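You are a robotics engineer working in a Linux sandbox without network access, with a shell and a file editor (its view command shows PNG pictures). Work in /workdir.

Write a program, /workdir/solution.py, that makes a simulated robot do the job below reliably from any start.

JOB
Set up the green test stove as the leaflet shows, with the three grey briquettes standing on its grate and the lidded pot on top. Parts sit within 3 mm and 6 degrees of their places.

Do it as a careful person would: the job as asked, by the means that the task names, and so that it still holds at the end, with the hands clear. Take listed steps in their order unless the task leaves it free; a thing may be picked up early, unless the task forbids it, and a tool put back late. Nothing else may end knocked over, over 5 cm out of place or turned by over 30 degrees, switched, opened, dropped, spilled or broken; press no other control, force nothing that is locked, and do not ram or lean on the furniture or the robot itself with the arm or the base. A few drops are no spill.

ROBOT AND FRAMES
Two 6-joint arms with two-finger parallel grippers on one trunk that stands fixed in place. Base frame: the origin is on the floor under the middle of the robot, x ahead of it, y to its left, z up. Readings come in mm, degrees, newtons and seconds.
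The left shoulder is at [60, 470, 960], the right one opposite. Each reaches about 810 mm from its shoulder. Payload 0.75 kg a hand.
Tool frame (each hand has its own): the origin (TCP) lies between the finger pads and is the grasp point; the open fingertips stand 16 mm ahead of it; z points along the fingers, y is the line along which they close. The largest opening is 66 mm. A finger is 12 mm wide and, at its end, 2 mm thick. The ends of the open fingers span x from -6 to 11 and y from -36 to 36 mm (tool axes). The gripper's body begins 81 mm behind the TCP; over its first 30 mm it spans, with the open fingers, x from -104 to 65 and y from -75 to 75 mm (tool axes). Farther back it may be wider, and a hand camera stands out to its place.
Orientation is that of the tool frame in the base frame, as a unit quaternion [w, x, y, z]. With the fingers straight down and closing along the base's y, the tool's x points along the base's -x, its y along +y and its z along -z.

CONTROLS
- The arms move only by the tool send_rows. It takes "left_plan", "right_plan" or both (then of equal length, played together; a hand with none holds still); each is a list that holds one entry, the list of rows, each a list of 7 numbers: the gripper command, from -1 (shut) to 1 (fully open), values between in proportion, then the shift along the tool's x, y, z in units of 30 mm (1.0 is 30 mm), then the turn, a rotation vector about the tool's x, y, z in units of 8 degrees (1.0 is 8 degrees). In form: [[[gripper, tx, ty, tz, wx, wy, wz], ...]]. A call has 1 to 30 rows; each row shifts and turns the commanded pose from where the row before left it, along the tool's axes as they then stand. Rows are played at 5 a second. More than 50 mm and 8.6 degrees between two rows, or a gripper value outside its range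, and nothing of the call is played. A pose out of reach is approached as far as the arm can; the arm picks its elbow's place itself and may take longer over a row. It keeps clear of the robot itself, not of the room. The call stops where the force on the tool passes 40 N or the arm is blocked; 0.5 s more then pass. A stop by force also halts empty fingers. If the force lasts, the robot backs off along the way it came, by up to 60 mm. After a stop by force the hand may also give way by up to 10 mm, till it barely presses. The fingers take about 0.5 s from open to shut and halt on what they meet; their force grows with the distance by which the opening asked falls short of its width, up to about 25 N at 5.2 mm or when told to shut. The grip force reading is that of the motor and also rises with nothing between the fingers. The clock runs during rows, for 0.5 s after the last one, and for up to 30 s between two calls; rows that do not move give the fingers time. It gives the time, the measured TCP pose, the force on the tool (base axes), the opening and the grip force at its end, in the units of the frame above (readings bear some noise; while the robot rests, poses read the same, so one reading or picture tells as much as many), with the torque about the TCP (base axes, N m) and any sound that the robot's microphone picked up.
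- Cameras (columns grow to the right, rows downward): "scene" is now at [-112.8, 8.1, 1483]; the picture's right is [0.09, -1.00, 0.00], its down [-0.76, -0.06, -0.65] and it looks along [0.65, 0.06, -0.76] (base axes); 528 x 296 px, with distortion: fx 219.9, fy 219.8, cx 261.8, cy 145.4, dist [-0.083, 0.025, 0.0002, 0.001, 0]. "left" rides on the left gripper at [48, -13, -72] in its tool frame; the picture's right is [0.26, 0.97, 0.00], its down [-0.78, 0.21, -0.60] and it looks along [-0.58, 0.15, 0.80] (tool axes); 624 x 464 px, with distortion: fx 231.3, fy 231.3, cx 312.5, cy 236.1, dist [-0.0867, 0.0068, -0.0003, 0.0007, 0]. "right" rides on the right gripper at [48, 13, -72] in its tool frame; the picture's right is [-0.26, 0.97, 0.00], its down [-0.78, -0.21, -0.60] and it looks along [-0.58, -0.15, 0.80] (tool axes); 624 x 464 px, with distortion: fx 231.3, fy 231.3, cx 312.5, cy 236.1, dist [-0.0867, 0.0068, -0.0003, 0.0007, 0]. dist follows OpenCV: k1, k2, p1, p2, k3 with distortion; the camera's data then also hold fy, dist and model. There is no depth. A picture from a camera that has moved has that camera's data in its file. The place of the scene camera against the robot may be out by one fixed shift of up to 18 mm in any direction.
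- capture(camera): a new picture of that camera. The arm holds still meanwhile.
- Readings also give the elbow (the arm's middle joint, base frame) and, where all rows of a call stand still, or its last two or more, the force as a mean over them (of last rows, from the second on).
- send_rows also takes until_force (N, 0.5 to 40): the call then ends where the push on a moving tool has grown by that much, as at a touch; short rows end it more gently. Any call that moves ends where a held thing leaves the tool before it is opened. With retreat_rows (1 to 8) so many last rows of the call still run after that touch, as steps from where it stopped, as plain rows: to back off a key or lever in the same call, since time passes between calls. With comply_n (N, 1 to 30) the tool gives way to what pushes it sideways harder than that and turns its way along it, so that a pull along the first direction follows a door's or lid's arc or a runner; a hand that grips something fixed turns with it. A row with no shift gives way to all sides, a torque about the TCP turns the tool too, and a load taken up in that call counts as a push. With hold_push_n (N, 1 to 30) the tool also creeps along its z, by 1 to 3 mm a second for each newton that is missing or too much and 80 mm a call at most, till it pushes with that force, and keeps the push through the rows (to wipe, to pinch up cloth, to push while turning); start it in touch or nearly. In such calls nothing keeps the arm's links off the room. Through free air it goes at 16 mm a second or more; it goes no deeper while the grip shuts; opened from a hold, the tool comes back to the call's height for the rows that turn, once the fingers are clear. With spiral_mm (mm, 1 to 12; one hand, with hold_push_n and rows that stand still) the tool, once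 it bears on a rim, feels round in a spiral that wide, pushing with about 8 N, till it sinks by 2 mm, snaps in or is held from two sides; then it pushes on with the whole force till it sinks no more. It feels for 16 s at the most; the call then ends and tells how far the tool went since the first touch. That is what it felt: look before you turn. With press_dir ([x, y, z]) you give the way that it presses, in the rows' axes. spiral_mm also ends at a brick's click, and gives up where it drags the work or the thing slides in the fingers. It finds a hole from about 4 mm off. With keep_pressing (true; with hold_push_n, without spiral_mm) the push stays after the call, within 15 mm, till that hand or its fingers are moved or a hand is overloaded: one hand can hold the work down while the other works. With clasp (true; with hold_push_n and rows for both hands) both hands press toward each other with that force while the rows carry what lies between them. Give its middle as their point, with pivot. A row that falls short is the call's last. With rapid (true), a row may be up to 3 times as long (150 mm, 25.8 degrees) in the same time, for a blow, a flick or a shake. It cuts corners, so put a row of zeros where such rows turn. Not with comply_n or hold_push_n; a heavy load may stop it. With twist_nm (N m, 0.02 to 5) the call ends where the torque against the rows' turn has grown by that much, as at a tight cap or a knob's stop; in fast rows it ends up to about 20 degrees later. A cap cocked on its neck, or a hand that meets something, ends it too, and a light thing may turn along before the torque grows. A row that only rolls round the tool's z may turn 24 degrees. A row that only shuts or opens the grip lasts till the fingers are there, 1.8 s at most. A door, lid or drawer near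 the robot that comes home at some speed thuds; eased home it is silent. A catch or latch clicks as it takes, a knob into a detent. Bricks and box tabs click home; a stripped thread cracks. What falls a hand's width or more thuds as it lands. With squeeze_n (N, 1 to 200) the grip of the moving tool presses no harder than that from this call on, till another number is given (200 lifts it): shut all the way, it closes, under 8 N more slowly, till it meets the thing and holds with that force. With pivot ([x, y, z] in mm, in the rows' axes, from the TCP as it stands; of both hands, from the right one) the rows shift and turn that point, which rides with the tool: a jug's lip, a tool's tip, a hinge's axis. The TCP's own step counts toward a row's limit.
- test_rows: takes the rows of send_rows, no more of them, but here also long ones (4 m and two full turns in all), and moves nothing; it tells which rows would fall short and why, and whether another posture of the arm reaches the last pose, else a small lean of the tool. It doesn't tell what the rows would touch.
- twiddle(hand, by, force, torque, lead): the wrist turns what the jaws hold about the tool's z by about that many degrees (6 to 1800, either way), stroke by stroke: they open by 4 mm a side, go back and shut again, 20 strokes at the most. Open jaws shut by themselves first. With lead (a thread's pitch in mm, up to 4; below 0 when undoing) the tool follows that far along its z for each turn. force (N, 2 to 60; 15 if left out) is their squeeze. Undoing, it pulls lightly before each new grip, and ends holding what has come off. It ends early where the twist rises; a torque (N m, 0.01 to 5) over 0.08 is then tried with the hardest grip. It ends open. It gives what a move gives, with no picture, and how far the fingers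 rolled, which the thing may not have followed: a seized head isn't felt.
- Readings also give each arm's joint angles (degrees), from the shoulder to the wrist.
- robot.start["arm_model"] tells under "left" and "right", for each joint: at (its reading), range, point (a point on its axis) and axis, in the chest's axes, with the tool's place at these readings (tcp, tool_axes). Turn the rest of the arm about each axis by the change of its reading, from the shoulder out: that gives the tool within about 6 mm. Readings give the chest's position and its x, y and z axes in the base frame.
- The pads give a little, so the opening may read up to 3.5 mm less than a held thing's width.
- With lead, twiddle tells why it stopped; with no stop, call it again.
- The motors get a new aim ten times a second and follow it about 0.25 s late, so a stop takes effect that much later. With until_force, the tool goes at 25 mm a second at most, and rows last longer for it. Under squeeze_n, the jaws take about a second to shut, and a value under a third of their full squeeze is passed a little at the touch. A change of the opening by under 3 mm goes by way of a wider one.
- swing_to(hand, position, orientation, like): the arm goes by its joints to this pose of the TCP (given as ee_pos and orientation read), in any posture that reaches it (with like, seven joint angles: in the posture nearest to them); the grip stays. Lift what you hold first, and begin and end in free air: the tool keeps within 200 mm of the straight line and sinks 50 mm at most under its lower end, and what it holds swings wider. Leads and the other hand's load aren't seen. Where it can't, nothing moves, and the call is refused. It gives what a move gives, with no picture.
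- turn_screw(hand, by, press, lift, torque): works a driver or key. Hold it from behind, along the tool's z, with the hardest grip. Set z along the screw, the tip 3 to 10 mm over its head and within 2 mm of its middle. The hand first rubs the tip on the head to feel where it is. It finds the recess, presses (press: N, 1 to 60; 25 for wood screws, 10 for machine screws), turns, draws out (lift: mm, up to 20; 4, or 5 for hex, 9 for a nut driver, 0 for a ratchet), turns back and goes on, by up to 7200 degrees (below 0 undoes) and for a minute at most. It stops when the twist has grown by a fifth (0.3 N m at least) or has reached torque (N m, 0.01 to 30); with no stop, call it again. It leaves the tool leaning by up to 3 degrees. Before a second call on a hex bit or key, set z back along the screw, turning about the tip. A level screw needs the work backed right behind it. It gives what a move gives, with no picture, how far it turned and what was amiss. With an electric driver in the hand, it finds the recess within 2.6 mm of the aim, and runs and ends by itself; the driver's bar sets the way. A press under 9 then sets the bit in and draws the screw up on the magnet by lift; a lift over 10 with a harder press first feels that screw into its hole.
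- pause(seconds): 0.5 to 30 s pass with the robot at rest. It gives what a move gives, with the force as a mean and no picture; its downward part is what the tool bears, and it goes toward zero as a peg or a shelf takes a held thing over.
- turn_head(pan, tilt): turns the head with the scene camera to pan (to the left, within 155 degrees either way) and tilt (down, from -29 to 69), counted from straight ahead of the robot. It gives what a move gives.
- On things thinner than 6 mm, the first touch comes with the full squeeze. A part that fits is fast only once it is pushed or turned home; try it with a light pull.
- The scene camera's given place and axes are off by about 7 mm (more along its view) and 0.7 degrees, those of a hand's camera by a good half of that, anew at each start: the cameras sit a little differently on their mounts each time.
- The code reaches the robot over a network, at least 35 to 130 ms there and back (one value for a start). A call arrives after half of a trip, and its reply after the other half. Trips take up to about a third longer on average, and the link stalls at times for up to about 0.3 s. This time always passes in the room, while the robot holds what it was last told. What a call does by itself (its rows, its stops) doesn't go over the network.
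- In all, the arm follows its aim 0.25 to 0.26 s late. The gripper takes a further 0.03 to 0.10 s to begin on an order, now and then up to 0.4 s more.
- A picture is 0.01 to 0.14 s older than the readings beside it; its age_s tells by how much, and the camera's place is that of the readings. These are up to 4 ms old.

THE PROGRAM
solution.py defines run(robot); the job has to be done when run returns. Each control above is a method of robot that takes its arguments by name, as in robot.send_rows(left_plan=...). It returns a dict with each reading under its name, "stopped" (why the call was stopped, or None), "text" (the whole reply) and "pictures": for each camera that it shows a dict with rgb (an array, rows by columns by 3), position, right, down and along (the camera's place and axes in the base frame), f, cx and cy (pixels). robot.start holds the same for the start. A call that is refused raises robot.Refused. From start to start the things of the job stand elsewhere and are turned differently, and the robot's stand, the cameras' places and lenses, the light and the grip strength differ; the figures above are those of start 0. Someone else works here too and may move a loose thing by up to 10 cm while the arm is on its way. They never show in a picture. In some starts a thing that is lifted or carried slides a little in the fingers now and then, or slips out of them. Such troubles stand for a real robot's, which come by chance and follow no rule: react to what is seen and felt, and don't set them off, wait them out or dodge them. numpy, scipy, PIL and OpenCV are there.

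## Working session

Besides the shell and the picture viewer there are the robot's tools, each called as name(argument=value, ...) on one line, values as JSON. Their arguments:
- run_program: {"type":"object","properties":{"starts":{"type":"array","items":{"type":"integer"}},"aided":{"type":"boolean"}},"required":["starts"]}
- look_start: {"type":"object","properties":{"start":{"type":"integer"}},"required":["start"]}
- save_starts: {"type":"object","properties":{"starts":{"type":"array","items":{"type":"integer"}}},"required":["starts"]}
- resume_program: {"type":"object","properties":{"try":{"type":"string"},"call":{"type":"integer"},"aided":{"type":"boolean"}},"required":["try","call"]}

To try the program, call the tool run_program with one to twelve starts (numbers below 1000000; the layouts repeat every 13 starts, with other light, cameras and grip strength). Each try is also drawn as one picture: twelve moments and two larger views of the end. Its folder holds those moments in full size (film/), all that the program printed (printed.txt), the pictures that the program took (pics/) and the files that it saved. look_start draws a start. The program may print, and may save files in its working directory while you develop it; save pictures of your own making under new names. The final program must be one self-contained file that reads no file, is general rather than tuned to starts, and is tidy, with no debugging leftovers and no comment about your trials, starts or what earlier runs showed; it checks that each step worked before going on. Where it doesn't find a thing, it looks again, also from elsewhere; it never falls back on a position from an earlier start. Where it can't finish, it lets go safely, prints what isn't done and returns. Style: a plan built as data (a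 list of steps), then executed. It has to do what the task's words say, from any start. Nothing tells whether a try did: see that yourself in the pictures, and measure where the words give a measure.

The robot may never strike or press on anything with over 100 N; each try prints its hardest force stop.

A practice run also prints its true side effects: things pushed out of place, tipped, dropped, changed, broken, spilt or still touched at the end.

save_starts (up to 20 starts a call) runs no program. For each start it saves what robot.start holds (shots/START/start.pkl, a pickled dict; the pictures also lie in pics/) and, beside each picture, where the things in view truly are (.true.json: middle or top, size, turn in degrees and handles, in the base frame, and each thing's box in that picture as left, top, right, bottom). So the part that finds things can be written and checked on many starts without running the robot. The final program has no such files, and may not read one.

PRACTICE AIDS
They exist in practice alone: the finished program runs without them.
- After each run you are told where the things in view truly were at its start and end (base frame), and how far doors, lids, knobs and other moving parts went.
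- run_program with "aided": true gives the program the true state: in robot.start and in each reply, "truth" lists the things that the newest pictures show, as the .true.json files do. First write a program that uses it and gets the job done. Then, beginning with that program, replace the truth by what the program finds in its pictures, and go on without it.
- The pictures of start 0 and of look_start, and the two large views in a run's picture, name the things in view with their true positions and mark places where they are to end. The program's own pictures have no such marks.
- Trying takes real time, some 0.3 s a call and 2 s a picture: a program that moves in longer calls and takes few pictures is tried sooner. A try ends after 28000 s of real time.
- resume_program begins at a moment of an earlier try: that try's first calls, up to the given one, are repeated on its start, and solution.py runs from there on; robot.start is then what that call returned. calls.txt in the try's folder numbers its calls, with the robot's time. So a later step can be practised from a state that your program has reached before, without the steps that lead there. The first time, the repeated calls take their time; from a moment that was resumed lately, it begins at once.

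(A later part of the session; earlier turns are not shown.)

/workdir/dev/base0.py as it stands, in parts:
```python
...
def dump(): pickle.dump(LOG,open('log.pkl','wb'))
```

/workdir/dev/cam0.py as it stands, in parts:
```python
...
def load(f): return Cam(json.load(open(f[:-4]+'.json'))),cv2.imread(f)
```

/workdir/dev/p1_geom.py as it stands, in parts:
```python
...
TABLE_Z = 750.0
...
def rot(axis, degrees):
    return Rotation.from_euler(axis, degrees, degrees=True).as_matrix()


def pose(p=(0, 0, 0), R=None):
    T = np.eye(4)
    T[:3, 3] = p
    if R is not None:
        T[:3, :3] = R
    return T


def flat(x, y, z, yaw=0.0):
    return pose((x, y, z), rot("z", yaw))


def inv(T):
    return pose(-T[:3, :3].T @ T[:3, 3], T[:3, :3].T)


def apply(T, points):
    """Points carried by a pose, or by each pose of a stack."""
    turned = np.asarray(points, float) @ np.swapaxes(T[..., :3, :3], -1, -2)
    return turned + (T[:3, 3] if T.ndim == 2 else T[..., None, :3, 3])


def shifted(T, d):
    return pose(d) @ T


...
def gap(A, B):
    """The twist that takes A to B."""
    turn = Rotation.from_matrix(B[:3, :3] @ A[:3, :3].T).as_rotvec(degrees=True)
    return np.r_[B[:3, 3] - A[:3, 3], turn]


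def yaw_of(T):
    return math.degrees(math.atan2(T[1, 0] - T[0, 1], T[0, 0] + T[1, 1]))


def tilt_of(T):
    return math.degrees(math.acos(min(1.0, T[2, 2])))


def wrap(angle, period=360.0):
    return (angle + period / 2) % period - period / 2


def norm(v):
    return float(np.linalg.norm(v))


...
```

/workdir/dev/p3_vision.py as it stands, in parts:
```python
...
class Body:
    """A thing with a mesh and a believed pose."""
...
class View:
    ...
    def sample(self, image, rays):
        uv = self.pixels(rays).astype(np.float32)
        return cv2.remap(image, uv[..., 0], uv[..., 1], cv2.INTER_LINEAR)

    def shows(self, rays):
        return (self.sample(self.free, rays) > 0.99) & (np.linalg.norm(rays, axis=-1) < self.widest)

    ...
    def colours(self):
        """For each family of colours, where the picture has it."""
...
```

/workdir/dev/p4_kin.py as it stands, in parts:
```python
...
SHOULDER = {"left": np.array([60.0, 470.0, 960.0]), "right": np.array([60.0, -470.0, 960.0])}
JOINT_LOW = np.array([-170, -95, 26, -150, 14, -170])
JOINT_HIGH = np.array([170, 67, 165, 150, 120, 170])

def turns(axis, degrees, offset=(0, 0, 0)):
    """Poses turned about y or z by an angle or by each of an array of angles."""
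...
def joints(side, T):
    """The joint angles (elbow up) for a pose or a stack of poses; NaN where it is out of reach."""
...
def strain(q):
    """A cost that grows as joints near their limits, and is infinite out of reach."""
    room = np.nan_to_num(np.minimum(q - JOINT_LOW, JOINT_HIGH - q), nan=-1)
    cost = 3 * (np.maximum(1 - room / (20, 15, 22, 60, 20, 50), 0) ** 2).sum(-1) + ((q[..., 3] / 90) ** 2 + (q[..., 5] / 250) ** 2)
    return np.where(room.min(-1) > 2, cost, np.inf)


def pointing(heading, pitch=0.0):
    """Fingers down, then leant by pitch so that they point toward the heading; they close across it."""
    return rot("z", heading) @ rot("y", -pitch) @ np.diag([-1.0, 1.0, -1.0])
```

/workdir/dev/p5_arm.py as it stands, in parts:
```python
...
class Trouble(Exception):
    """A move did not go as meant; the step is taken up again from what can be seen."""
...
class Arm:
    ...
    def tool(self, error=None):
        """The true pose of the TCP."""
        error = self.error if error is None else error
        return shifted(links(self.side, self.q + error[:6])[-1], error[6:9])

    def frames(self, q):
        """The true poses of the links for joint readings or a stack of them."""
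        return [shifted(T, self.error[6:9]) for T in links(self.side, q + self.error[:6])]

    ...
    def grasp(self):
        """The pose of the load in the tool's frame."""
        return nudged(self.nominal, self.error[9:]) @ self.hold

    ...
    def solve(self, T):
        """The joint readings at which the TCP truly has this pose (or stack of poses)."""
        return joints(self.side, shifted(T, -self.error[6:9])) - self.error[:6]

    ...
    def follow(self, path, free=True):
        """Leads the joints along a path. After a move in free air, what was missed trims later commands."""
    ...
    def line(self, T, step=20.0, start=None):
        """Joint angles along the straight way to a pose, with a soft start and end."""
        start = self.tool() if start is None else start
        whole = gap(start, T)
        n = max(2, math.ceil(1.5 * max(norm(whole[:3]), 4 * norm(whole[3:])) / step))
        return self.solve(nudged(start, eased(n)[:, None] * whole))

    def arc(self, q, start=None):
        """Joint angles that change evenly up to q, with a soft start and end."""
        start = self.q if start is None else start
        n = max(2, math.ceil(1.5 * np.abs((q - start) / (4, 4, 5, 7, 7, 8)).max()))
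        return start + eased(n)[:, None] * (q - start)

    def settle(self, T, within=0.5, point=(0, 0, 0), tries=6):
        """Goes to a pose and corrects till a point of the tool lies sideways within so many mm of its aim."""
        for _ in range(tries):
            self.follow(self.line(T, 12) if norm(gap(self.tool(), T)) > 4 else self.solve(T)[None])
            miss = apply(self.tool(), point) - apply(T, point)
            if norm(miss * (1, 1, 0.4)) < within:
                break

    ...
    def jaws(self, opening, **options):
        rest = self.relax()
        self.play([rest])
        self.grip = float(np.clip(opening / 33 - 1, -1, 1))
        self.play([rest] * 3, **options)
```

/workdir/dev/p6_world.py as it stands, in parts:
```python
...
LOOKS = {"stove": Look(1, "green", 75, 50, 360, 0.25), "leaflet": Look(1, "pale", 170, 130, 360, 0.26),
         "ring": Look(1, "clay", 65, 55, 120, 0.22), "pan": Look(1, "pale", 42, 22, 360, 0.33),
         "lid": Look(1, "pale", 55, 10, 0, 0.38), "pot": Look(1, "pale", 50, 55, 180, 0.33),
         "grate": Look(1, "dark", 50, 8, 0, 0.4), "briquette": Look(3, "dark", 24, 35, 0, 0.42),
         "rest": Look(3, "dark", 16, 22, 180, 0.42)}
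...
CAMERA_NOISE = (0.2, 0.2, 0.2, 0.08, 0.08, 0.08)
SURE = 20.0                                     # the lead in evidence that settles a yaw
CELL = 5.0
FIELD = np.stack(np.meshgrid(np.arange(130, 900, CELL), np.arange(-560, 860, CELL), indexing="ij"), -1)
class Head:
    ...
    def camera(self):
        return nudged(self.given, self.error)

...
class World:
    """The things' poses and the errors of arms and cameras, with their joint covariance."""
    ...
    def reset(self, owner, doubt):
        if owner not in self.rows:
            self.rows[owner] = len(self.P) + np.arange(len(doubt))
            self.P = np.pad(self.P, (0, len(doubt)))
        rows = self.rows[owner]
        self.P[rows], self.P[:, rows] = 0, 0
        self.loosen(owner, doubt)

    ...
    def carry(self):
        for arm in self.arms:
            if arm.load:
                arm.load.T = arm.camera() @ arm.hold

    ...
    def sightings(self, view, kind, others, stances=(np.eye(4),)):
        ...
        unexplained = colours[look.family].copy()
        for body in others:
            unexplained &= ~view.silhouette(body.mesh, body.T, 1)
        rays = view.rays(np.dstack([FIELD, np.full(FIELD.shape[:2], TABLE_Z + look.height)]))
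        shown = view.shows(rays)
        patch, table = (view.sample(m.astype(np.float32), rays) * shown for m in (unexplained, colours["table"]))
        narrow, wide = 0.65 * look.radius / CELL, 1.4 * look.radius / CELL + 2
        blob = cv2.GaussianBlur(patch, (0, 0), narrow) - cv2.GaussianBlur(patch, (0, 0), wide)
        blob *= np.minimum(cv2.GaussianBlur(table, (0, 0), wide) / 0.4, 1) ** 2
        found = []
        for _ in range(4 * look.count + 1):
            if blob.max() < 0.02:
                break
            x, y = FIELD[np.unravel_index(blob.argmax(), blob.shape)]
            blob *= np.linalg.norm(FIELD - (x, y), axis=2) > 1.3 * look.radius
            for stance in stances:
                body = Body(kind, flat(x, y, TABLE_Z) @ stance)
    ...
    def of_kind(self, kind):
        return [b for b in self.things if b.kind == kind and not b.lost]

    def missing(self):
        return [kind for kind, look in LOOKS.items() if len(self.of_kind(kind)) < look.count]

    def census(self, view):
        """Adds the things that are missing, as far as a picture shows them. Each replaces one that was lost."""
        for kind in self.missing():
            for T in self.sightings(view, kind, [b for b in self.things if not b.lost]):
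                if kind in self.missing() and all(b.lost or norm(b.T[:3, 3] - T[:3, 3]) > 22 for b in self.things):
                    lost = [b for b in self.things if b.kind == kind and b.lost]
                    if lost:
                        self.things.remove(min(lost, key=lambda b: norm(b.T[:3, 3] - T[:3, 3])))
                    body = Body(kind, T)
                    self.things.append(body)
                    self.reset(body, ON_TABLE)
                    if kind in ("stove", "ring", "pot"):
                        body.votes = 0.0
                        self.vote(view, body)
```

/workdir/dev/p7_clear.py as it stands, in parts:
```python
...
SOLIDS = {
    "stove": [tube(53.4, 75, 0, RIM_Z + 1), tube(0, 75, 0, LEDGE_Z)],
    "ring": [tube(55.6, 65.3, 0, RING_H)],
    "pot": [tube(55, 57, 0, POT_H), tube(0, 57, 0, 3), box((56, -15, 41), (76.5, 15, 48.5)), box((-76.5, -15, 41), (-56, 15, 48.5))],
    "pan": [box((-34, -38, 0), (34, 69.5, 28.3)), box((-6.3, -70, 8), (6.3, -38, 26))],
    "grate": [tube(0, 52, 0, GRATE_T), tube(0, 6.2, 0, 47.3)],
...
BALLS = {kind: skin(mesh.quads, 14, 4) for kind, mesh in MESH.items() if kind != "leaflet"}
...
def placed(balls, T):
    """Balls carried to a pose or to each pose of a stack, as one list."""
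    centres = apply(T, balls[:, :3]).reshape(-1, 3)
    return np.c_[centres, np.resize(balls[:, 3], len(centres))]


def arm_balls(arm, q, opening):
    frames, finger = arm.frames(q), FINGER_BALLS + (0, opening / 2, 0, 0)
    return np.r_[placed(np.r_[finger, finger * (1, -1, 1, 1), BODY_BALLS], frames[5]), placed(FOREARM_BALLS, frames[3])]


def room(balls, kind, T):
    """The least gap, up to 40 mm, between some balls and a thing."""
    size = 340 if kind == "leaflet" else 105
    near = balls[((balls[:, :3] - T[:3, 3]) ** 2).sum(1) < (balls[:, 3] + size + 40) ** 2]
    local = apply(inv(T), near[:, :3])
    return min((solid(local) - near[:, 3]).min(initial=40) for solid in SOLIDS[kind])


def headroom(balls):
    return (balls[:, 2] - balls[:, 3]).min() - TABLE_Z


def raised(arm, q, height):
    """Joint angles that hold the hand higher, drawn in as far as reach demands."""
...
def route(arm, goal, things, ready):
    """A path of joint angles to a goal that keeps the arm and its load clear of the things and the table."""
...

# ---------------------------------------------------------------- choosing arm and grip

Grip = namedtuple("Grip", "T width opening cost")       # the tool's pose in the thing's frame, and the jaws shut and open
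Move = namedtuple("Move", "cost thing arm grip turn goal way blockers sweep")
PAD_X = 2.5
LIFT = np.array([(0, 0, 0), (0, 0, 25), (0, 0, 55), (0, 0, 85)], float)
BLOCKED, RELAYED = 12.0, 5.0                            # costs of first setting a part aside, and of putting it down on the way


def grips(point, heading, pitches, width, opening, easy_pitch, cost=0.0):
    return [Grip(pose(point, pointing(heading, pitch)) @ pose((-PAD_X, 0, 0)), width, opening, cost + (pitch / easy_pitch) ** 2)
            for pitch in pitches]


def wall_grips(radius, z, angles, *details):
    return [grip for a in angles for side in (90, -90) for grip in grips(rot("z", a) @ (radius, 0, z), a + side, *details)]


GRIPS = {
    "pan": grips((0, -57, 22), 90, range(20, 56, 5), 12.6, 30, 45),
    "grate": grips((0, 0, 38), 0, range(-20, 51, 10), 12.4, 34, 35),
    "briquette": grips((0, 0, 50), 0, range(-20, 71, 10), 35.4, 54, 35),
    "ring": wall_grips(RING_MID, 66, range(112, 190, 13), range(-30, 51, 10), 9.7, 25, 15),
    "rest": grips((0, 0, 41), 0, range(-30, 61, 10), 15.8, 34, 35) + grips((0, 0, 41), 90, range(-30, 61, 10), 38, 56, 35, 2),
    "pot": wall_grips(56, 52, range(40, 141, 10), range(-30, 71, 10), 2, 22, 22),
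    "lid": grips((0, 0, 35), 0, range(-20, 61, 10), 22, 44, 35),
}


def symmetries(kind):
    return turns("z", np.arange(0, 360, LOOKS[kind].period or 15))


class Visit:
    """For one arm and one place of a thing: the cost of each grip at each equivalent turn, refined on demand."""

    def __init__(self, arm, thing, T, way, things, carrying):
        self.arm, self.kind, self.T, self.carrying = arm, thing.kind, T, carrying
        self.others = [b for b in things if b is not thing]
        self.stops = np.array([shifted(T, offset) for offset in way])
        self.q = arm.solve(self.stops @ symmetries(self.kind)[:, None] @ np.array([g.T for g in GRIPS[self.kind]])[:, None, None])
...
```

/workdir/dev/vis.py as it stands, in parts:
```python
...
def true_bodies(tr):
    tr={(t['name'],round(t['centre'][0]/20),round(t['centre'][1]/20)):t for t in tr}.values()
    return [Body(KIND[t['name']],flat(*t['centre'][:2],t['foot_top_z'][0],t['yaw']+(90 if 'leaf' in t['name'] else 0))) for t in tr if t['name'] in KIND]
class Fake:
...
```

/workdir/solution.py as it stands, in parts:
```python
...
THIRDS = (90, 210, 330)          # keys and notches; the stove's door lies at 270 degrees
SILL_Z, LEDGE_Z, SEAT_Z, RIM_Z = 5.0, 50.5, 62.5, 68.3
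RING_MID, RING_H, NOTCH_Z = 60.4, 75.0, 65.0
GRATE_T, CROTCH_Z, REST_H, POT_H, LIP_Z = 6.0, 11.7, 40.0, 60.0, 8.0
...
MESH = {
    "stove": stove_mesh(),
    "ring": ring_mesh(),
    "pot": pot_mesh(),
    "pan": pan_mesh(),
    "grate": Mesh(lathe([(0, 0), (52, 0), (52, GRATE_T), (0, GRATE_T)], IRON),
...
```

View /workdir/pics/m.png

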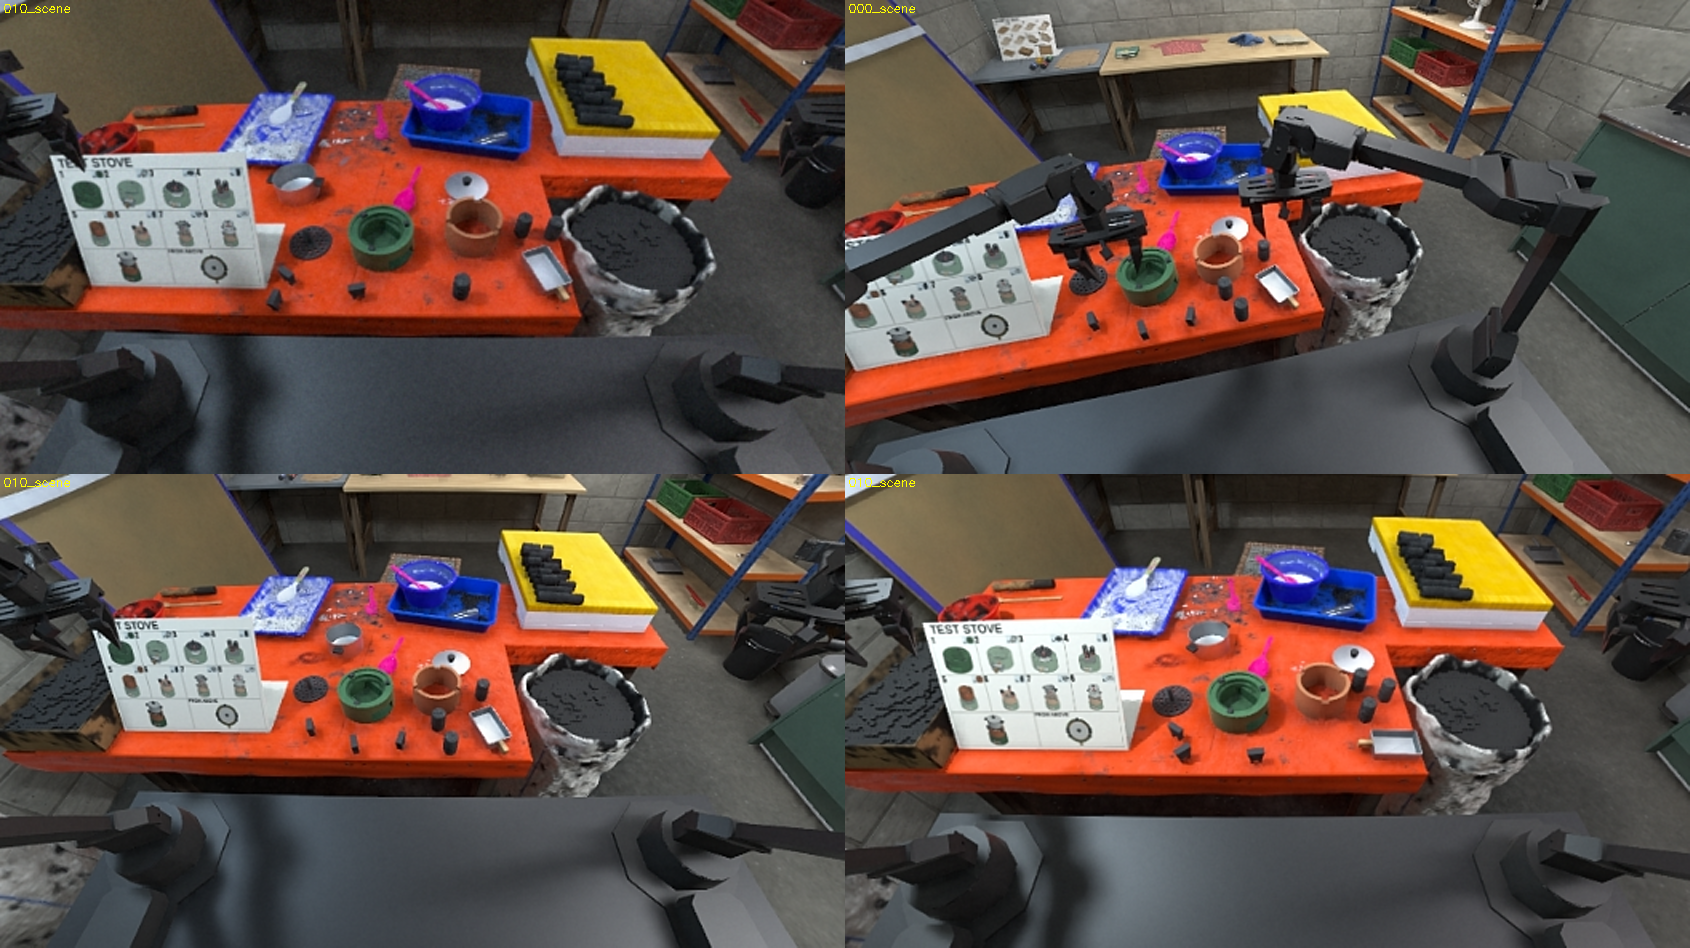

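```bash
cd /workdir; python3 - <<'E'
s=open('dev/p6_world.py').read()
s=s.replace("wide) / 0.4, 1) ** 2","wide) / (0.45 - look.radius / 500), 1) ** 2")
s=s.replace("SURE = 20.0","SURE = 28.0")
s=s.replace('''    def census(self, view):
        """Adds the things that are missing, as far as a picture shows them. Each replaces one that was lost."""
        for kind in self.missing():
''','''    def census(self, view, kinds=tuple(LOOKS)):
        """Adds the things that are missing, as far as a picture shows them. Each replaces one that was lost."""
        for kind in [k for k in self.missing() if k in kinds]:
''')
s+='''
    def bare(self, view):
        """For each cell of the field: how far the bare table reaches round it."""
        rays = view.rays(np.dstack([FIELD, np.full(FIELD.shape[:2], TABLE_Z)]))
        table = (view.sample(view.colours()["table"].astype(np.float32), rays) > 0.4) & view.shows(rays)
        table = cv2.morphologyEx(np.pad(table, 3).astype(np.uint8), cv2.MORPH_CLOSE, np.ones((4, 4), np.uint8))
        return CELL * cv2.distanceTransform(table, cv2.DIST_L2, 5)[3:-3, 3:-3]
'''
open('dev/p6_world.py','w').write(s)

s=open('dev/p4_kin.py').read()
s=s.replace("[-170, -95, 26, -150, 14, -170]","[-170, -95, 24, -150, 10, -170]").replace("[170, 67, 165, 150, 120, 170]","[170, 68, 165, 150, 120, 170]")
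open('dev/p4_kin.py','w').write(s)

s=open('dev/p7_clear.py').read()
s=s[:s.index('# ---------------------------------------------------------------- choosing arm and grip')]+'''# ---------------------------------------------------------------- choosing arm and grip

Grip = namedtuple("Grip", "T width opening cost")       # the tool's pose in the thing's frame, and the jaws shut and open
Move = namedtuple("Move", "cost thing arm grip turn site blockers sweep")
PAD_X, LET_GO = 2.5, 11.0                               # the pads' middle in the tool's frame; the jaws open by this much
BLOCKED, RELAYED = 12.0, 5.0                            # costs of first setting a part aside, and of putting it down on the way


def grips(point, heading, pitches, width, opening, easy_pitch, cost=0.0):
    return [Grip(pose(point, pointing(heading, pitch)) @ pose((-PAD_X, 0, 0)), width, opening, cost + (pitch / easy_pitch) ** 2)
            for pitch in pitches]


def wall_grips(radius, z, angles, *details):
    return [grip for a in angles for side in (90, -90) for grip in grips(rot("z", a) @ (radius, 0, z), a + side, *details)]


GRIPS = {
    "pan": grips((0, -59, 23), 90, range(-10, 56, 5), 12.6, 30, 45),
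    "grate": grips((0, 0, 38), 0, range(-20, 51, 10), 12.4, 34, 35),
    "briquette": grips((0, 0, 54), 0, range(-20, 71, 10), 35.4, 54, 35),
    "ring": wall_grips(RING_MID, 66, range(112, 190, 13), range(-30, 51, 10), 9.7, 25, 15),
    "rest": grips((0, 0, 42), 0, range(-30, 61, 10), 15.8, 34, 35) + grips((0, 0, 42), 90, range(-30, 61, 10), 38, 56, 35, 2),
    "pot": wall_grips(56, 52, range(40, 141, 10), range(-30, 71, 10), 2, 22, 22) + grips((71, 0, 51), 180, range(25, 66, 10), 30, 48, 35, 3),
    "lid": grips((0, 0, 35), 0, range(-20, 61, 10), 22, 44, 35),
}


def symmetries(kind):
    return turns("z", np.arange(0, 360, LOOKS[kind].period or 15))


def upward(*heights):
    return [(0, 0, z) for z in heights]


class Site:
    """A place for a thing, on the table or on another thing, with the stops on the way out of it."""

    def __init__(self, place, way=upward(0, 25, 55, 85), base=None, step=None):
        self.place, self.way, self.base, self.step = place, np.array(way, float), base, step

    def at(self, offset=(0, 0, 0)):
        return (self.base.T if self.base else np.eye(4)) @ shifted(self.place, offset)


class Visit:
    """For one arm at one site of a thing: the cost of each grip at each equivalent turn, refined on demand."""

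    def __init__(self, arm, thing, site, things, placing, options=None):
        self.arm, self.kind, self.site, self.placing = arm, thing.kind, site, placing
        self.others, self.grips = [b for b in things if b is not thing], options or GRIPS[thing.kind]
        self.stops, self.checked = np.array([site.at(offset) for offset in site.way]), {}
        self.q = arm.solve(self.stops @ symmetries(self.kind)[:, None] @ np.array([g.T for g in self.grips])[:, None, None])
        self.cost = strain(self.q).max(-1) + np.where(np.abs(np.diff(self.q, axis=2)).max((2, 3)) < 45, 0, np.inf)

    def refine(self, g, k):
        """Adds the cost of nearness to other things. Loose parts in the way are noted; anything else forbids it."""
        hand = arm_balls(self.arm, self.q[g, k], self.grips[g].width + LET_GO if self.placing else self.grips[g].opening)
        both = np.r_[hand, placed(BALLS[self.kind], self.stops)] if self.placing else hand
        blockers = []
        if headroom(hand) < 0 or not self.placing and room(hand, self.kind, self.stops[0]) < 0:
            self.cost[g, k] = np.inf
        for body in self.others:
            loose = body.kind in GRIPS and not body.step
            space = room(both if loose or not self.site.base else hand, body.kind, body.T)
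            blockers += [body] * bool(loose and space < 0)
            self.cost[g, k] += 1.5 * math.exp(-space / 8) if space >= 0 else BLOCKED if loose else np.inf
        self.checked[g, k] = blockers, both

    def best_turn(self, g, limit):
        """The cheapest turn for a grip, refined as far as it may cost less than the limit."""
        while True:
            k = int(self.cost[g].argmin())
            if (g, k) in self.checked or self.cost[g, k] >= limit:
                return k
            self.refine(g, k)


def best_move(thing, starts, goals, limit):
    """The cheapest move, given visits of the same arms to its start and its goal; None if it costs more than limit."""
    best = None
    for start, goal in zip(starts, goals):
        least = start.cost.min(1) + goal.cost.min(1) + [grip.cost for grip in start.grips]
        for g in np.argsort(least):
            if least[g] >= limit:
                break
            spent = start.grips[g].cost
            j = goal.best_turn(g, limit - spent - start.cost[g].min())
            spent += goal.cost[g, j]
            i = start.best_turn(g, limit - spent)
            if spent + start.cost[g, i] < limit:
                limit, first, last = spent + start.cost[g, i], start.checked[g, i], goal.checked[g, j]
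                best = Move(limit, thing, start.arm, start.grips[g], symmetries(thing.kind)[i], goal.site,
                            first[0] + last[0], np.r_[first[1], last[1]])
    return best


class Planner:
    """Chooses the next move: straight to the goal, by way of a bare spot, or of a part that is in the way."""

    def __init__(self, arms, things, bare):
        self.arms, self.things, self.bare = arms, things, bare

    def visits(self, thing, site, placing):
        return [Visit(arm, thing, site, self.things, placing) for arm in self.arms]

    def spots(self, thing, near, keep_out=np.zeros((0, 4)), most=14):
        """Sites on the bare table, nearest to a point first."""
        radius = np.linalg.norm(BALLS[thing.kind][:, :2], axis=1).max()
        cells = FIELD[self.bare() > (0.6 if thing.kind == "pan" else 1) * radius + 6]
        period, count = LOOKS[thing.kind].period, 0
        while len(cells) and count < most:
            x, y = cells[np.linalg.norm(cells - near, axis=1).argmin()]
            cells = cells[np.linalg.norm(cells - (x, y), axis=1) > 30]
            poses = [flat(x, y, TABLE_Z, yaw) for yaw in np.arange(0, period or 1, 30)]
            poses = [T for T in poses if room(keep_out, thing.kind, T) > 10
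                     and all(room(placed(BALLS[thing.kind], T), b.kind, b.T) > 8 for b in self.things if b is not thing)]
            count += bool(poses)
            yield from map(Site, poses)

    def relay(self, thing, goals, limit):
        """The first of two moves that bring a thing to its goal, with the cost of both."""
        starts, best = self.visits(thing, Site(thing.T), False), None
        for spot in self.spots(thing, (goals[0].stops[0, 0, 3] - 130, 0)):
            second = best_move(thing, self.visits(thing, spot, False), goals, limit - RELAYED)
            first = second and best_move(thing, starts, self.visits(thing, spot, True), limit - RELAYED - second.cost)
            if first:
                limit = first.cost + second.cost + RELAYED
                best = first._replace(cost=limit, blockers=first.blockers + second.blockers, sweep=np.r_[first.sweep, second.sweep])
        return best

    def aside(self, thing, keep_out):
        """A move that takes a thing out of the way."""
        starts, best = self.visits(thing, Site(thing.T), False), None
        for spot in self.spots(thing, thing.T[:2, 3], keep_out):
            best = best_move(thing, starts, self.visits(thing, spot, True), best.cost - 0.3 if best else 3 * BLOCKED) or best
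        return best

    def next_move(self, candidates, site):
        best, goals = None, {thing: self.visits(thing, site, True) for thing in candidates}
        for thing in sorted(candidates, key=lambda b: b.T[1, 3]):
            limit = best.cost - RELAYED if best else 4 * BLOCKED
            best = best_move(thing, self.visits(thing, Site(thing.T), False), goals[thing], limit) or best
        for thing in candidates:
            if not best or best.cost > RELAYED + 3:
                best = self.relay(thing, goals[thing], best.cost if best else 4 * BLOCKED) or best
        for _ in range(3):
            if best and best.blockers:
                best = self.aside(best.blockers[0], best.sweep)
        if not best or best.blockers:
            raise Trouble(f"no way was found to move the {candidates[0].kind}")
        return best
'''
open('dev/p7_clear.py','w').write(s)
E
cat > dev/p8_job.py <<'E'


# ---------------------------------------------------------------- the plan

# place: the part's pose on its base; way: the stops that lead out of it; push: how far beyond it the hand aims.
Step = namedtuple("Step", "words kind base place way push")
DOWN = (0, 0, -3.5)
PLAN = [
    Step("slide the ash pan into the door", "pan", "stove", flat(0, -25, SILL_Z),
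         [(0, -8, 2), (0, -45, 3), (0, -90, 3), (0, -112, 3), (0, -130, 3), (0, -130, 40), (0, -130, 80)], (0, 4, 0)),
    Step("lay the grate in its recess", "grate", "stove", flat(0, 0, LEDGE_Z), upward(0, 26, 60), DOWN),
    *[Step(f"stand the {which} briquette on the grate", "briquette", "stove",
           flat(0, 0, 0, angle) @ flat(28, 0, LEDGE_Z + GRATE_T), upward(0, 20, 50, 85), DOWN)
      for which, angle in (("first", 30), ("second", 270), ("third", 150))],
    Step("set the fire ring on the keys", "ring", "stove", flat(0, 0, SEAT_Z), upward(0, 15, 45, 80), DOWN),
    *[Step(f"set the {which} pot rest in its notch", "rest", "ring",
           flat(0, 0, 0, angle) @ flat(RING_MID, 0, NOTCH_Z - CROTCH_Z), upward(0, 27, 60), DOWN)
      for which, angle in zip(("first", "second", "third"), THIRDS)],
    Step("set the pot on the rests", "pot", "stove", flat(0, 0, SEAT_Z + NOTCH_Z - CROTCH_Z + REST_H), upward(0, 12, 45), DOWN),
    Step("put the lid on the pot", "lid", "pot", flat(0, 0, POT_H - LIP_Z), upward(0, 15, 45), DOWN),
]


# ---------------------------------------------------------------- carrying it out

PARK = {"left": pose((300, 560, 1130), pointing(20, 10)), "right": pose((300, -560, 1130), pointing(-20, 10))}
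READY = {"left": pose((350, 250, 1110), pointing(-35, 15)), "right": pose((350, -250, 1110), pointing(35, 15))}
HEAD_AIMS = [(0, 50), (18, 42), (-18, 42), (0, 62)]
FAR_MM, FAR_DEGREES = 2.2, 4.0                  # a part farther than this from its place is set anew
ATTEMPTS = 9


def misfit(body, T):
    """How far a thing is from a pose, its symmetry aside: mm sideways, mm up, degrees."""
    local, period = inv(T) @ body.T, LOOKS[body.kind].period
    return norm(local[:2, 3]), local[2, 3], max(tilt_of(local), abs(wrap(yaw_of(local), period)) if period else 0)


class Job:
    def __init__(self, robot):
        self.robot, self.world = robot, World(robot)
        self.table = None                       # the map of the bare table, till something is moved

    # Getting about and looking

    def travel(self, arm, T):
        for other in self.world.arms:
            if other is not arm:
                self.park(other)
        goal = arm.solve(T)
        if not np.isfinite(goal).all():
            raise Trouble(f"a pose is out of the {arm.side} arm's reach")
        arm.follow(route(arm, goal, self.world.things, arm.solve(READY[arm.side])))

    def park(self, arm):
        goal = joints(arm.side, PARK[arm.side])
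        if np.abs(goal - arm.q).max() > 5:
            arm.follow(route(arm, goal, self.world.things, arm.solve(READY[arm.side])))

    def clear_view(self):
        """From the start pose, with nothing known yet: up, then out to the sides."""
        for arm in self.world.arms:
            high = raised(arm, arm.q, max(1.0, 1130 - arm.tool()[2, 3]))
            arm.follow(np.r_[arm.arc(high), arm.arc(joints(arm.side, PARK[arm.side]), high)])

    def overview(self, pan=0, tilt=50):
        for arm in self.world.arms:
            self.park(arm)
        self.robot.turn_head(pan=pan, tilt=tilt)
        view = self.world.look(self.world.head)[0]
        self.world.census(view)
        return view

    def bare(self):
        if self.table is None:
            self.table = self.world.bare(self.overview())
        return self.table

    def inspect(self, target, distance, pitches=(0, 15, 30), headings=range(-180, 180, 15), arms=None):
        """Looks at a point with a hand's camera, from the easiest of some directions. Gives the things seen."""
        aim = pose((0.31 * distance - 48, 0, 72 - 0.95 * distance))
        options = [(arm, pose(target, pointing(h, p)) @ aim) for arm in arms or self.world.arms for h in headings for p in pitches]
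        for cost, i in sorted((strain(arm.solve(T)), i) for i, (arm, T) in enumerate(options)):
            arm, T = options[i]
            if np.isfinite(cost) and all(room(arm_balls(arm, arm.solve(T), 66), b.kind, b.T) > 25 for b in self.world.things):
                self.travel(arm, T)
                view, good = self.world.look(arm)
                self.world.census(view, ("stove", *GRIPS))
                return good
        return []

    def seek(self, enough):
        """Looks with the head, then with the hands, from one place after another till enough is known."""
        self.overview()
        spots = [(x, y, TABLE_Z) for x in (350, 550) for y in (-250, 220, 0)]
        for look in [lambda aim=aim: self.overview(*aim) for aim in HEAD_AIMS[1:]] + [lambda p=p: self.inspect(p, 380) for p in spots]:
            if enough():
                return
            look()
        if not enough():
            raise Trouble("not found: " + ", ".join(self.world.missing()))

    def survey(self):
        """Finds the things, ties each hand's camera to them and makes sure where the stove's door is."""
        self.clear_view()
        self.seek(lambda: self.world.of_kind("stove") and self.world.of_kind("leaflet"))
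        stove = self.world.of_kind("stove")[0]
        for arm in self.world.arms:
            self.inspect(stove.T[:3, 3] + (-40, math.copysign(130, SHOULDER[arm.side][1]), 0), 400, (15, 30), arms=[arm])
        for turn in (0, 20, -20, 120, -120, 60, -60):
            if stove.votes is not None:
                self.inspect(apply(stove.T, (0, -60, 25)), 230, (35, 45), yaw_of(stove.T) + 90 + turn + np.array([-10, 0, 10]))

    def confirm(self, arm, *bodies):
        """Looks with an arm's camera, and gives up the move unless these things are about where they should be."""
        view, good = self.world.look(arm)
        for body in bodies:
            if body not in good:
                body.lost = True
                self.world.census(view, [body.kind])
                raise Trouble(f"the {body.kind} is not where it was")

    # Handling

    def pick(self, move):
        arm, thing, grip = move.arm, move.thing, move.grip
        planned = thing.T @ move.turn @ grip.T

        def aim(height):
            T = thing.T @ move.turn @ grip.T
            if norm(gap(planned, T)[:3]) > 12 or norm(gap(planned, T)[3:]) > 10:
                raise Trouble(f"the {thing.kind} lies otherwise than planned for")
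            return shifted(T, (0, 0, height))

        self.travel(arm, aim(85))
        arm.jaws(grip.opening)
        self.confirm(arm, thing)
        arm.follow(arm.line(aim(38)))
        self.confirm(arm, thing)
        arm.settle(aim(38), 1.5)
        arm.follow(arm.line(aim(0), 10))
        arm.settle(aim(0), 0.8, tries=3)
        arm.jaws(0)
        self.table = None
        if not -4.5 < arm.opening - grip.width < 3:
            raise Trouble(f"the jaws shut to {arm.opening:.0f} mm on the {thing.kind}")
        arm.load, arm.hold, thing.held, thing.step = thing, inv(arm.camera()) @ thing.T, True, None
        top = shifted(arm.tool(), (0, 0, 85))
        arm.follow(arm.line(shifted(top, (0, 0, -60)), 8))
        self.feel(arm)
        arm.follow(arm.line(top))

    def feel(self, arm, *bodies):
        """Looks how the load lies in the hand, and at some other things."""
        self.confirm(arm, arm.load, *bodies)

    def put(self, arm, grip, site):
        thing = arm.load
        visit = Visit(arm, thing, site, self.world.things, True, [grip._replace(T=inv(arm.grasp()))])
        k = visit.best_turn(0, BLOCKED * 2)
        if not np.isfinite(visit.cost[0, k]):
            raise Trouble(f"the {thing.kind} cannot be put down as it is held")
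        turn, bases = symmetries(thing.kind)[k], [site.base] if site.base else []

        def aim(offset):
            return site.at(offset) @ turn @ inv(arm.grasp())

        self.travel(arm, aim(site.way[-1]))
        self.feel(arm, *bases)
        for offset in site.way[-2:0:-1]:
            arm.follow(arm.line(aim(offset), 14))
            self.feel(arm, *bases)
            arm.settle(aim(offset), 0.5, arm.grasp()[:3, 3])
        push = site.step.push if site.step else DOWN
        arm.follow(arm.line(aim(push), 5), False)
        self.feel(arm, *bases)
        self.release(arm, grip)
        thing.step = site.step
        arm.follow(arm.line(shifted(arm.tool(), (0, 0, 60))))
        self.world.look(arm)

    def release(self, arm, grip):
        arm.jaws(grip.width + LET_GO)
        self.world.carry()
        self.world.reset(arm.load, (1.5, 1.5, 1.5, 1.5, 1.5, 2))
        arm.load.held, arm.load = False, None

    def carry_out(self, step):
        for _ in range(ATTEMPTS):
            if any(b.step is step for b in self.world.things):
                return
            candidates = [b for b in self.world.of_kind(step.kind) if not b.step]
            site = Site(step.place, step.way, self.world.of_kind(step.base)[0], step)
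            move = Planner(self.world.arms, self.world.things, self.bare).next_move(candidates, site)
            self.pick(move)
            self.put(move.arm, move.grip, move.site)


def run(robot):
    job = Job(robot)
    job.survey()
    for step in PLAN:
        job.carry_out(step)
E
cat > dev/t5.py <<'E'
exec(open('dev/vis.py').read())
L=pickle.load(open('dev/layouts.pkl','rb')); st=pickle.load(open(glob.glob('runs/013_start13/log.pkl')[0],'rb'))[1]
def layout(n):
    B=true_bodies(L[n]); S=[b for b in B if b.kind=='stove'][0]
    return S,[b for b in B if b.kind!='leaflet']+[Body('leaflet',flat(S.T[0,3]-26,S.T[1,3]+465,750))]
def bare_of(S,B):
    x,y=S.T[:2,3]; m=(FIELD[...,0]>x-200)&(FIELD[...,1]>y-450)&(FIELD[...,0]<x+330)&(np.linalg.norm(FIELD-(x+197,y-63),axis=2)>90)
    for b in B:
        p=apply(inv(b.T),np.dstack([FIELD,np.full(FIELD.shape[:2],750.)]).reshape(-1,3))
        for z in (2,15,30,45,60):
            sh=np.c_[-(FIELD.reshape(-1,2)-(-112,0))*z/733,np.full(len(p),z)]@b.T[:3,:3]
            for so in SOLIDS[b.kind]: m&=(so(p+sh)>0).reshape(m.shape)
    return CELL*cv2.distanceTransform(m.astype(np.uint8),cv2.DIST_L2,5)
if __name__=='__main__':
  for n in (map(int,sys.argv[1:]) if sys.argv[1:] else sorted(L)):
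    W=World(Fake(st)); S,B=layout(n); o=''; t=time.time()
    for step in PLAN:
      for att in range(5):
        if any(b.step is step for b in B): break
        site=Site(step.place,step.way,[b for b in B if b.kind==step.base][0],step); C=[b for b in B if b.kind==step.kind and not b.step]
        try: m=Planner(W.arms,B,lambda:bare_of(S,B)).next_move(C,site)
        except Trouble: o+=' %s:NONE'%step.kind[:2]; C[0].T=site.at(); C[0].step=step; break
        o+=' %s:%s%.0f/%.0f%s'%(m.thing.kind[:2],m.arm.side[0].upper(),tilt_of(m.grip.T@np.diag([1,1,-1,1])),m.cost,'e' if m.thing.kind in('rest','pot') and m.grip.width>25 else '')+('' if m.site.step else '>(%.0f,%.0f)'%tuple(m.site.at()[:2,3]))
        m.thing.T=m.site.at(); m.thing.step=m.site.step
    print(n,o,'%.0fs'%(time.time()-t))
E
OMP_NUM_THREADS=1 python3 dev/t5.py
```

```text
0  br:R0/0>(335,-125) pa:R10/3 gr:L10/1 br:R40/4 br:R30/2 br:L30/2 ri:R0/7>(325,-60) ri:L0/1 re:L10/3 re:L20/3 re:L30/4e po:L40/5 li:R50/4 3s
1  br:R0/0>(275,-160) pa:R15/2 gr:L20/1 br:R40/4 br:R30/2 br:L30/2 ri:R0/7>(325,-60) ri:L0/1 re:L0/2 re:L0/2 re:L20/2 po:L20/1 li:R50/3 3s
2  re:R0/0>(280,20) pa:R15/4 gr:L10/1 br:R40/4 br:R30/2 br:L30/2 ri:L20/6 re:L0/2 re:L10/3 re:L20/3 po:L20/2 li:R50/3 2s
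3  re:R0/0>(295,-100) pa:R15/3 gr:L10/1 br:R40/3 br:R30/2 br:R0/7>(230,-35) br:L10/1 ri:L20/5 re:L20/3e re:L10/2 re:L10/3 po:L0/1 li:R40/2 4s
4  pa:R15/2 gr:L20/1 br:R40/3 br:R30/2 br:R0/7>(335,-70) br:L20/1 ri:R30/7 re:L20/3e re:L10/2 re:L0/10>(330,-25) re:R40/5e po:NONE li:R50/3 6s
5  pa:R10/3 gr:L20/1 br:R40/4 br:R30/2 br:L20/1 ri:R0/7>(325,-60) ri:L0/1 re:L10/2 re:L0/2 re:L20/3 po:L0/2 li:R50/3 2s
6  pa:R10/5 gr:L10/1 br:R50/5 br:R40/3 br:R0/7>(230,-35) br:L10/1 ri:L0/2 re:L10/3 re:L10/2 re:L0/1 po:L0/0 li:R50/4 3s
7  br:L10/0>(275,55) pa:R15/2 gr:L20/1 br:R40/4 br:R30/2 br:L10/1 ri:R0/7>(325,-60) ri:L0/1 re:L0/2 re:L0/3 re:L20/3 po:L30/3 li:R50/3 3s
8  br:R0/0>(355,-115) re:L0/0>(350,90) pa:R30/7 gr:L10/1 br:L30/1 br:R50/5 br:L20/2 ri:L30/7 re:L10/2 re:L10/2 re:L20/2 po:L25/4e li:R40/9>(370,0) li:L10/0 4s
9  re:L0/1>(280,25) pa:R15/3 gr:L20/1 br:R40/4 br:R30/2 br:R0/7>(315,-65) br:L10/1 ri:R0/7>(350,-70) ri:L0/1 re:L0/2 re:L10/2 re:L10/4 po:L25/4e li:R50/3 4s
10  pa:R10/4 gr:L10/1 br:R40/4 br:R30/2 br:L20/1 ri:R0/7>(325,-60) ri:L0/1 re:L0/2 re:L10/4e re:L20/2 po:L30/4 li:R50/3 2s
11  pa:R15/2 gr:L10/1 br:R30/2 br:R20/1 br:R0/7>(235,-65) br:L10/1 ri:R10/2 re:L10/2 re:L0/1 re:L20/2 po:L25/4e li:R30/1 3s
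12  pa:R15/4 gr:L10/1 br:R50/5 br:R40/3 br:R0/7>(335,-5) br:L10/1 ri:R0/7>(375,-60) ri:L0/1 re:L10/3e re:L0/1 re:L30/3 po:NONE li:R60/5 5s
```

```bash
cd /workdir; cat > dev/tail.py <<'E'


# ================= development only =================
import pickle, time, traceback, json, os
np.set_printoptions(precision=1, suppress=True, linewidth=200)
CONF = __CONF__
DIAG, SNAPS, TAP = [], [], {}
KIND = {'silver ash pan':'pan','black grate':'grate','grey test briquette':'briquette','clay fire ring':'ring','black pot rest':'rest','silver test pot':'pot','silver pot lid':'lid','green stove body':'stove'}
def D(*a): DIAG.append('%4d %4.0f ' % (TAP['r'].n, TAP['r'].t) + ' '.join(str(x) for x in a))
class Tap:
    def __init__(s, r): s.r, s.start, s.Refused, s.n, s.t, s.last, s.truth = r, r.start, r.Refused, 0, 0, r.start, []
    def __getattr__(s, name):
        f = getattr(s.r, name)
        def g(**k):
            s.n += 1; out = f(**k); s.t = out.get('t', s.t)
            if 'left_opening' in out: s.last = out
            if name == 'capture': s.truth = out.get('truth', [])
            if out.get('stopped'): D('STOPPED', out['stopped'])
            if 'sound' in out and out['sound']: D('SOUND', out['sound'])
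            return out
        return g
class Pick(pickle.Pickler):
    def persistent_id(s, o):
        if isinstance(o, Tap): return ('robot', 0)
        if isinstance(o, Mesh): return ('mesh', [k for k, m in MESH.items() if m is o][0])
        if isinstance(o, Step): return ('step', [i for i, p in enumerate(PLAN) if p is o][0])
        if isinstance(o, type) and o.__name__ in ('Job', 'World', 'Arm', 'Head', 'Body', 'Grip', 'Site'): return ('cls', o.__name__)
class Unpick(pickle.Unpickler):
    def persistent_load(s, p): return TAP['r'] if p[0] == 'robot' else MESH[p[1]] if p[0] == 'mesh' else PLAN[p[1]] if p[0] == 'step' else globals()[p[1]]
def freeze(o):
    import io; b = io.BytesIO(); Pick(b).dump(o); return b.getvalue()
def thaw(b):
    import io; return Unpick(io.BytesIO(b)).load()
def wrapm(cls, name, before=None, after=None):
    if not hasattr(cls, name): return
    f = getattr(cls, name)
    def g(self, *a, **k):
        c = before(self, *a, **k) if before else None
        r = f(self, *a, **k)
        if after: after(self, r, c, *a, **k)
        return r
    setattr(cls, name, g)
def truth_of(b):
    c = [t for t in TAP['r'].truth if KIND.get(t['name']) == b.kind]
    return min(c, key=lambda t: norm(np.array(t['centre']) - b.T[:3, 3])) if c else None
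def after_look(w, r, c, eye):
    SNAPS.append((TAP['r'].n, eye.side, c, freeze(w), TAP['r'].truth))
    o = ' '.join('%s%.0f' % (b.kind[:2].upper() if b.held else b.kind[:2], 100 * b.match) + ('' if b in r[1] else '!') for b in w.things if b.seen > 15)
    if eye.load:
        g = gap(TAP['g0'], eye.grasp()); t = truth_of(eye.load)
        o += ' | slid %s tilt %.1f' % (g, tilt_of(eye.load.T)) + (' true %s' % t['tilt'] if t else '')
        if 'site' in TAP: o += ' off %s' % (inv(TAP['site'].at()) @ eye.load.T)[:3, 3]
    D('  look', eye.side, o)
def after_jaws(a, r, c, opening, **k):
    D('  jaws %.0f -> %.1f' % (opening, a.opening))
    if TAP.get('move'): TAP['g0'] = inv(a.tool()) @ TAP['move'].thing.T if opening == 0 else TAP.get('g0')
def after_follow(a, r, c, path, free=True, **k):
    if not free or CONF.get('moves'): D('  moved', len(path), 'miss', gap(a.frames(path[-1])[5], a.tool()), 'F', TAP['r'].last[a.side + '_force'])
def before_pick(j, m):
    TAP['move'] = m; TAP.pop('site', None)
    D('PICK', m.thing.kind, m.thing.T[:3, 3], m.arm.side, 'pitch %.0f w %.0f cost %.1f' % (tilt_of(m.grip.T @ np.diag([1, 1, -1, 1])), m.grip.width, m.cost), 'to', 'goal' if m.site.step else m.site.at()[:3, 3])
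def before_put(j, arm, grip, site): TAP['site'] = site; return arm.load
def after_put(j, r, b, arm, grip, site):
    t, o = truth_of(b), ''
    if t and site.base and truth_of(site.base):
        u = truth_of(site.base); T = lambda t: flat(*t['centre'][:2], t['foot_top_z'][0], t['yaw'])
        B = T(u) @ flat(0, 0, 0, yaw_of(site.base.T) - u['yaw'] - wrap(yaw_of(site.base.T) - u['yaw'], LOOKS[site.base.kind].period))
        o = 'true %s tilt %s' % (np.array(misfit(Body(b.kind, T(t)), B @ site.place)), t['tilt'])
    D('PUT', b.kind, np.array(misfit(b, site.at())), o)
def before_step(j, *a):
    if not any(x.load for x in j.world.arms): TAP['saves'][TAP['r'].n] = freeze(j)
    D('STEP', a[0].words)
    if CONF.get('until') and a[0].kind == CONF['until']: raise KeyboardInterrupt
_init = Trouble.__init__
Trouble.__init__ = lambda s, *a: (_init(s, *a), D('TROUBLE', *a))[0]
wrapm(World, 'look', lambda w, eye: freeze(w), after_look); wrapm(Arm, 'jaws', None, after_jaws); wrapm(Arm, 'follow', None, after_follow)
wrapm(World, 'census', lambda w, *a: list(w.things), lambda w, r, c, *a: [b for b in w.things if b not in c] and D('  found', ' '.join('%s(%.0f,%.0f,%.0f%s)' % (b.kind[:2], *b.T[:2, 3], yaw_of(b.T), ',lying' if tilt_of(b.T) > 20 else '') for b in w.things if b not in c), 'missing', w.missing()))
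wrapm(World, 'vote', None, lambda w, r, c, v, b: b.votes is None and D('  sure', b.kind, '%.0f' % yaw_of(b.T)))
wrapm(Job, 'pick', before_pick); wrapm(Job, 'put', before_put, after_put); wrapm(Job, 'carry_out', before_step)
_run = run
def run(robot):
    TAP['r'] = r = Tap(robot); TAP['saves'] = {}; t0 = time.time()
    try:
        if CONF.get('resume'):
            folder, call = CONF['resume']; r.n = call
            job = thaw(pickle.load(open('/workdir/runs/%s/log.pkl' % folder, 'rb'))[1][call])
            Job.__new__ = lambda cls, *a: job if a else object.__new__(cls)
            Job.__init__ = Job.survey = lambda s, *a: None
        _run(r)
    except KeyboardInterrupt:
        pass
    except Exception:
        DIAG.append(traceback.format_exc()[-900:]); print('CRASH', traceback.format_exc()[-200:])
    D('END %.0f s real, %.0f s cpu' % (time.time() - t0, time.process_time()))
    open('diag.txt', 'w').write('\n'.join(DIAG) + '\n'); pickle.dump((SNAPS, TAP['saves']), open('log.pkl', 'wb'))
E
cat > dev/build.py <<'E'
import sys,glob
src=''.join(open(f).read() for f in sorted(glob.glob('/workdir/dev/p[0-9]_*.py')))
if len(sys.argv)>1: src+=open('/workdir/dev/tail.py').read().replace('__CONF__','dict(%s)'%sys.argv[1])
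open('/workdir/solution.py','w').write(src); compile(src,'s','exec'); print(src.count('\n'),'lines')
E
sed -i 's/"pan": grips((0, -59, 23), 90, range(-10, 56, 5), 12.6, 30, 45)/"pan": grips((0, -60, 23), 90, range(-10, 56, 5), 12.6, 30, 45)/; ' dev/p7_clear.py; sed -i 's/\[(0, -8, 2), (0, -45, 3)/[(0, -3, 2), (0, -45, 3)/' dev/p8_job.py;  OMP_NUM_THREADS=1 python3 dev/t5.py 5 6 10 | cut -c1-70; python3 dev/build.py "moves=1"
```

```text
5  pa:R10/8>(305,0) pa:R20/2 gr:L20/1 br:R40/4 br:R30/2 br:L20/1 ri:R0
6  pa:R0/7>(600,-210) pa:R20/2 gr:L10/1 br:R50/5 br:R40/3 br:R0/7>(230
10  pa:R10/8>(305,0) pa:R20/2 gr:L10/1 br:R40/4 br:R30/2 br:L20/1 ri:R
1481 lines
```

run_program(starts=[5], aided=true)

```text
start 5: the program ran to its end; ended at 21 s after 8 calls; force stops 0; side effects: none; picture: runs/014_start5/film.png
truly, at the start (base frame, mm): silver ash pan middle [359.0, -182.0, 764.0], turned -16.0 degrees; black grate middle [459.0, 281.0, 774.0], turned -94.0 degrees; grey test briquette middle [395.0, -52.0, 783.0], turned -147.0 degrees; grey test briquette middle [381.0, -308.0, 783.0], turned -38.0 degrees; grey test briquette middle [501.0, -243.0, 783.0], turned -130.0 degrees; clay fire ring middle [501.0, -96.0, 787.0], turned -89.0 degrees; black pot rest middle [366.0, 283.0, 770.0], turned 34.0 degrees; black pot rest middle [288.0, 269.0, 770.0], turned -139.0 degrees; black pot rest middle [305.0, 93.0, 770.0], turned -175.0 degrees; silver test pot middle [611.0, 291.0, 780.0], turned -93.0 degrees; silver pot lid middle [634.0, -250.0, 768.0], turned -87.0 degrees; green stove body middle [450.0, 100.0, 785.0], turned -45.0 degrees
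truly, at the end (base frame, mm): silver ash pan middle [359.0, -182.0, 764.0], turned -16.0 degrees; black grate middle [459.0, 281.0, 774.0], turned -94.0 degrees; grey test briquette middle [395.0, -52.0, 783.0], turned -147.0 degrees; grey test briquette middle [381.0, -308.0, 783.0], turned -38.0 degrees; grey test briquette middle [501.0, -243.0, 783.0], turned -130.0 degrees; clay fire ring middle [501.0, -96.0, 787.0], turned -89.0 degrees; black pot rest middle [366.0, 283.0, 770.0], turned 34.0 degrees; black pot rest middle [288.0, 269.0, 770.0], turned -139.0 degrees; black pot rest middle [305.0, 93.0, 770.0], turned -175.0 degrees; silver test pot middle [611.0, 291.0, 780.0], turned -93.0 degrees; silver pot lid middle [634.0, -250.0, 768.0], turned -87.0 degrees; stove leaflet middle [424.0, 565.0, 883.0], turned -90.0 degrees
CRASH ^^^^^^^^^^^^^^^^^^
  File "solution.py", line 341, in edges
    quads = np.concatenate([apply(inv(self.T) @ b.T, b.mesh.quads) for b in everything])
ValueError: need at least one array to concatenate
```

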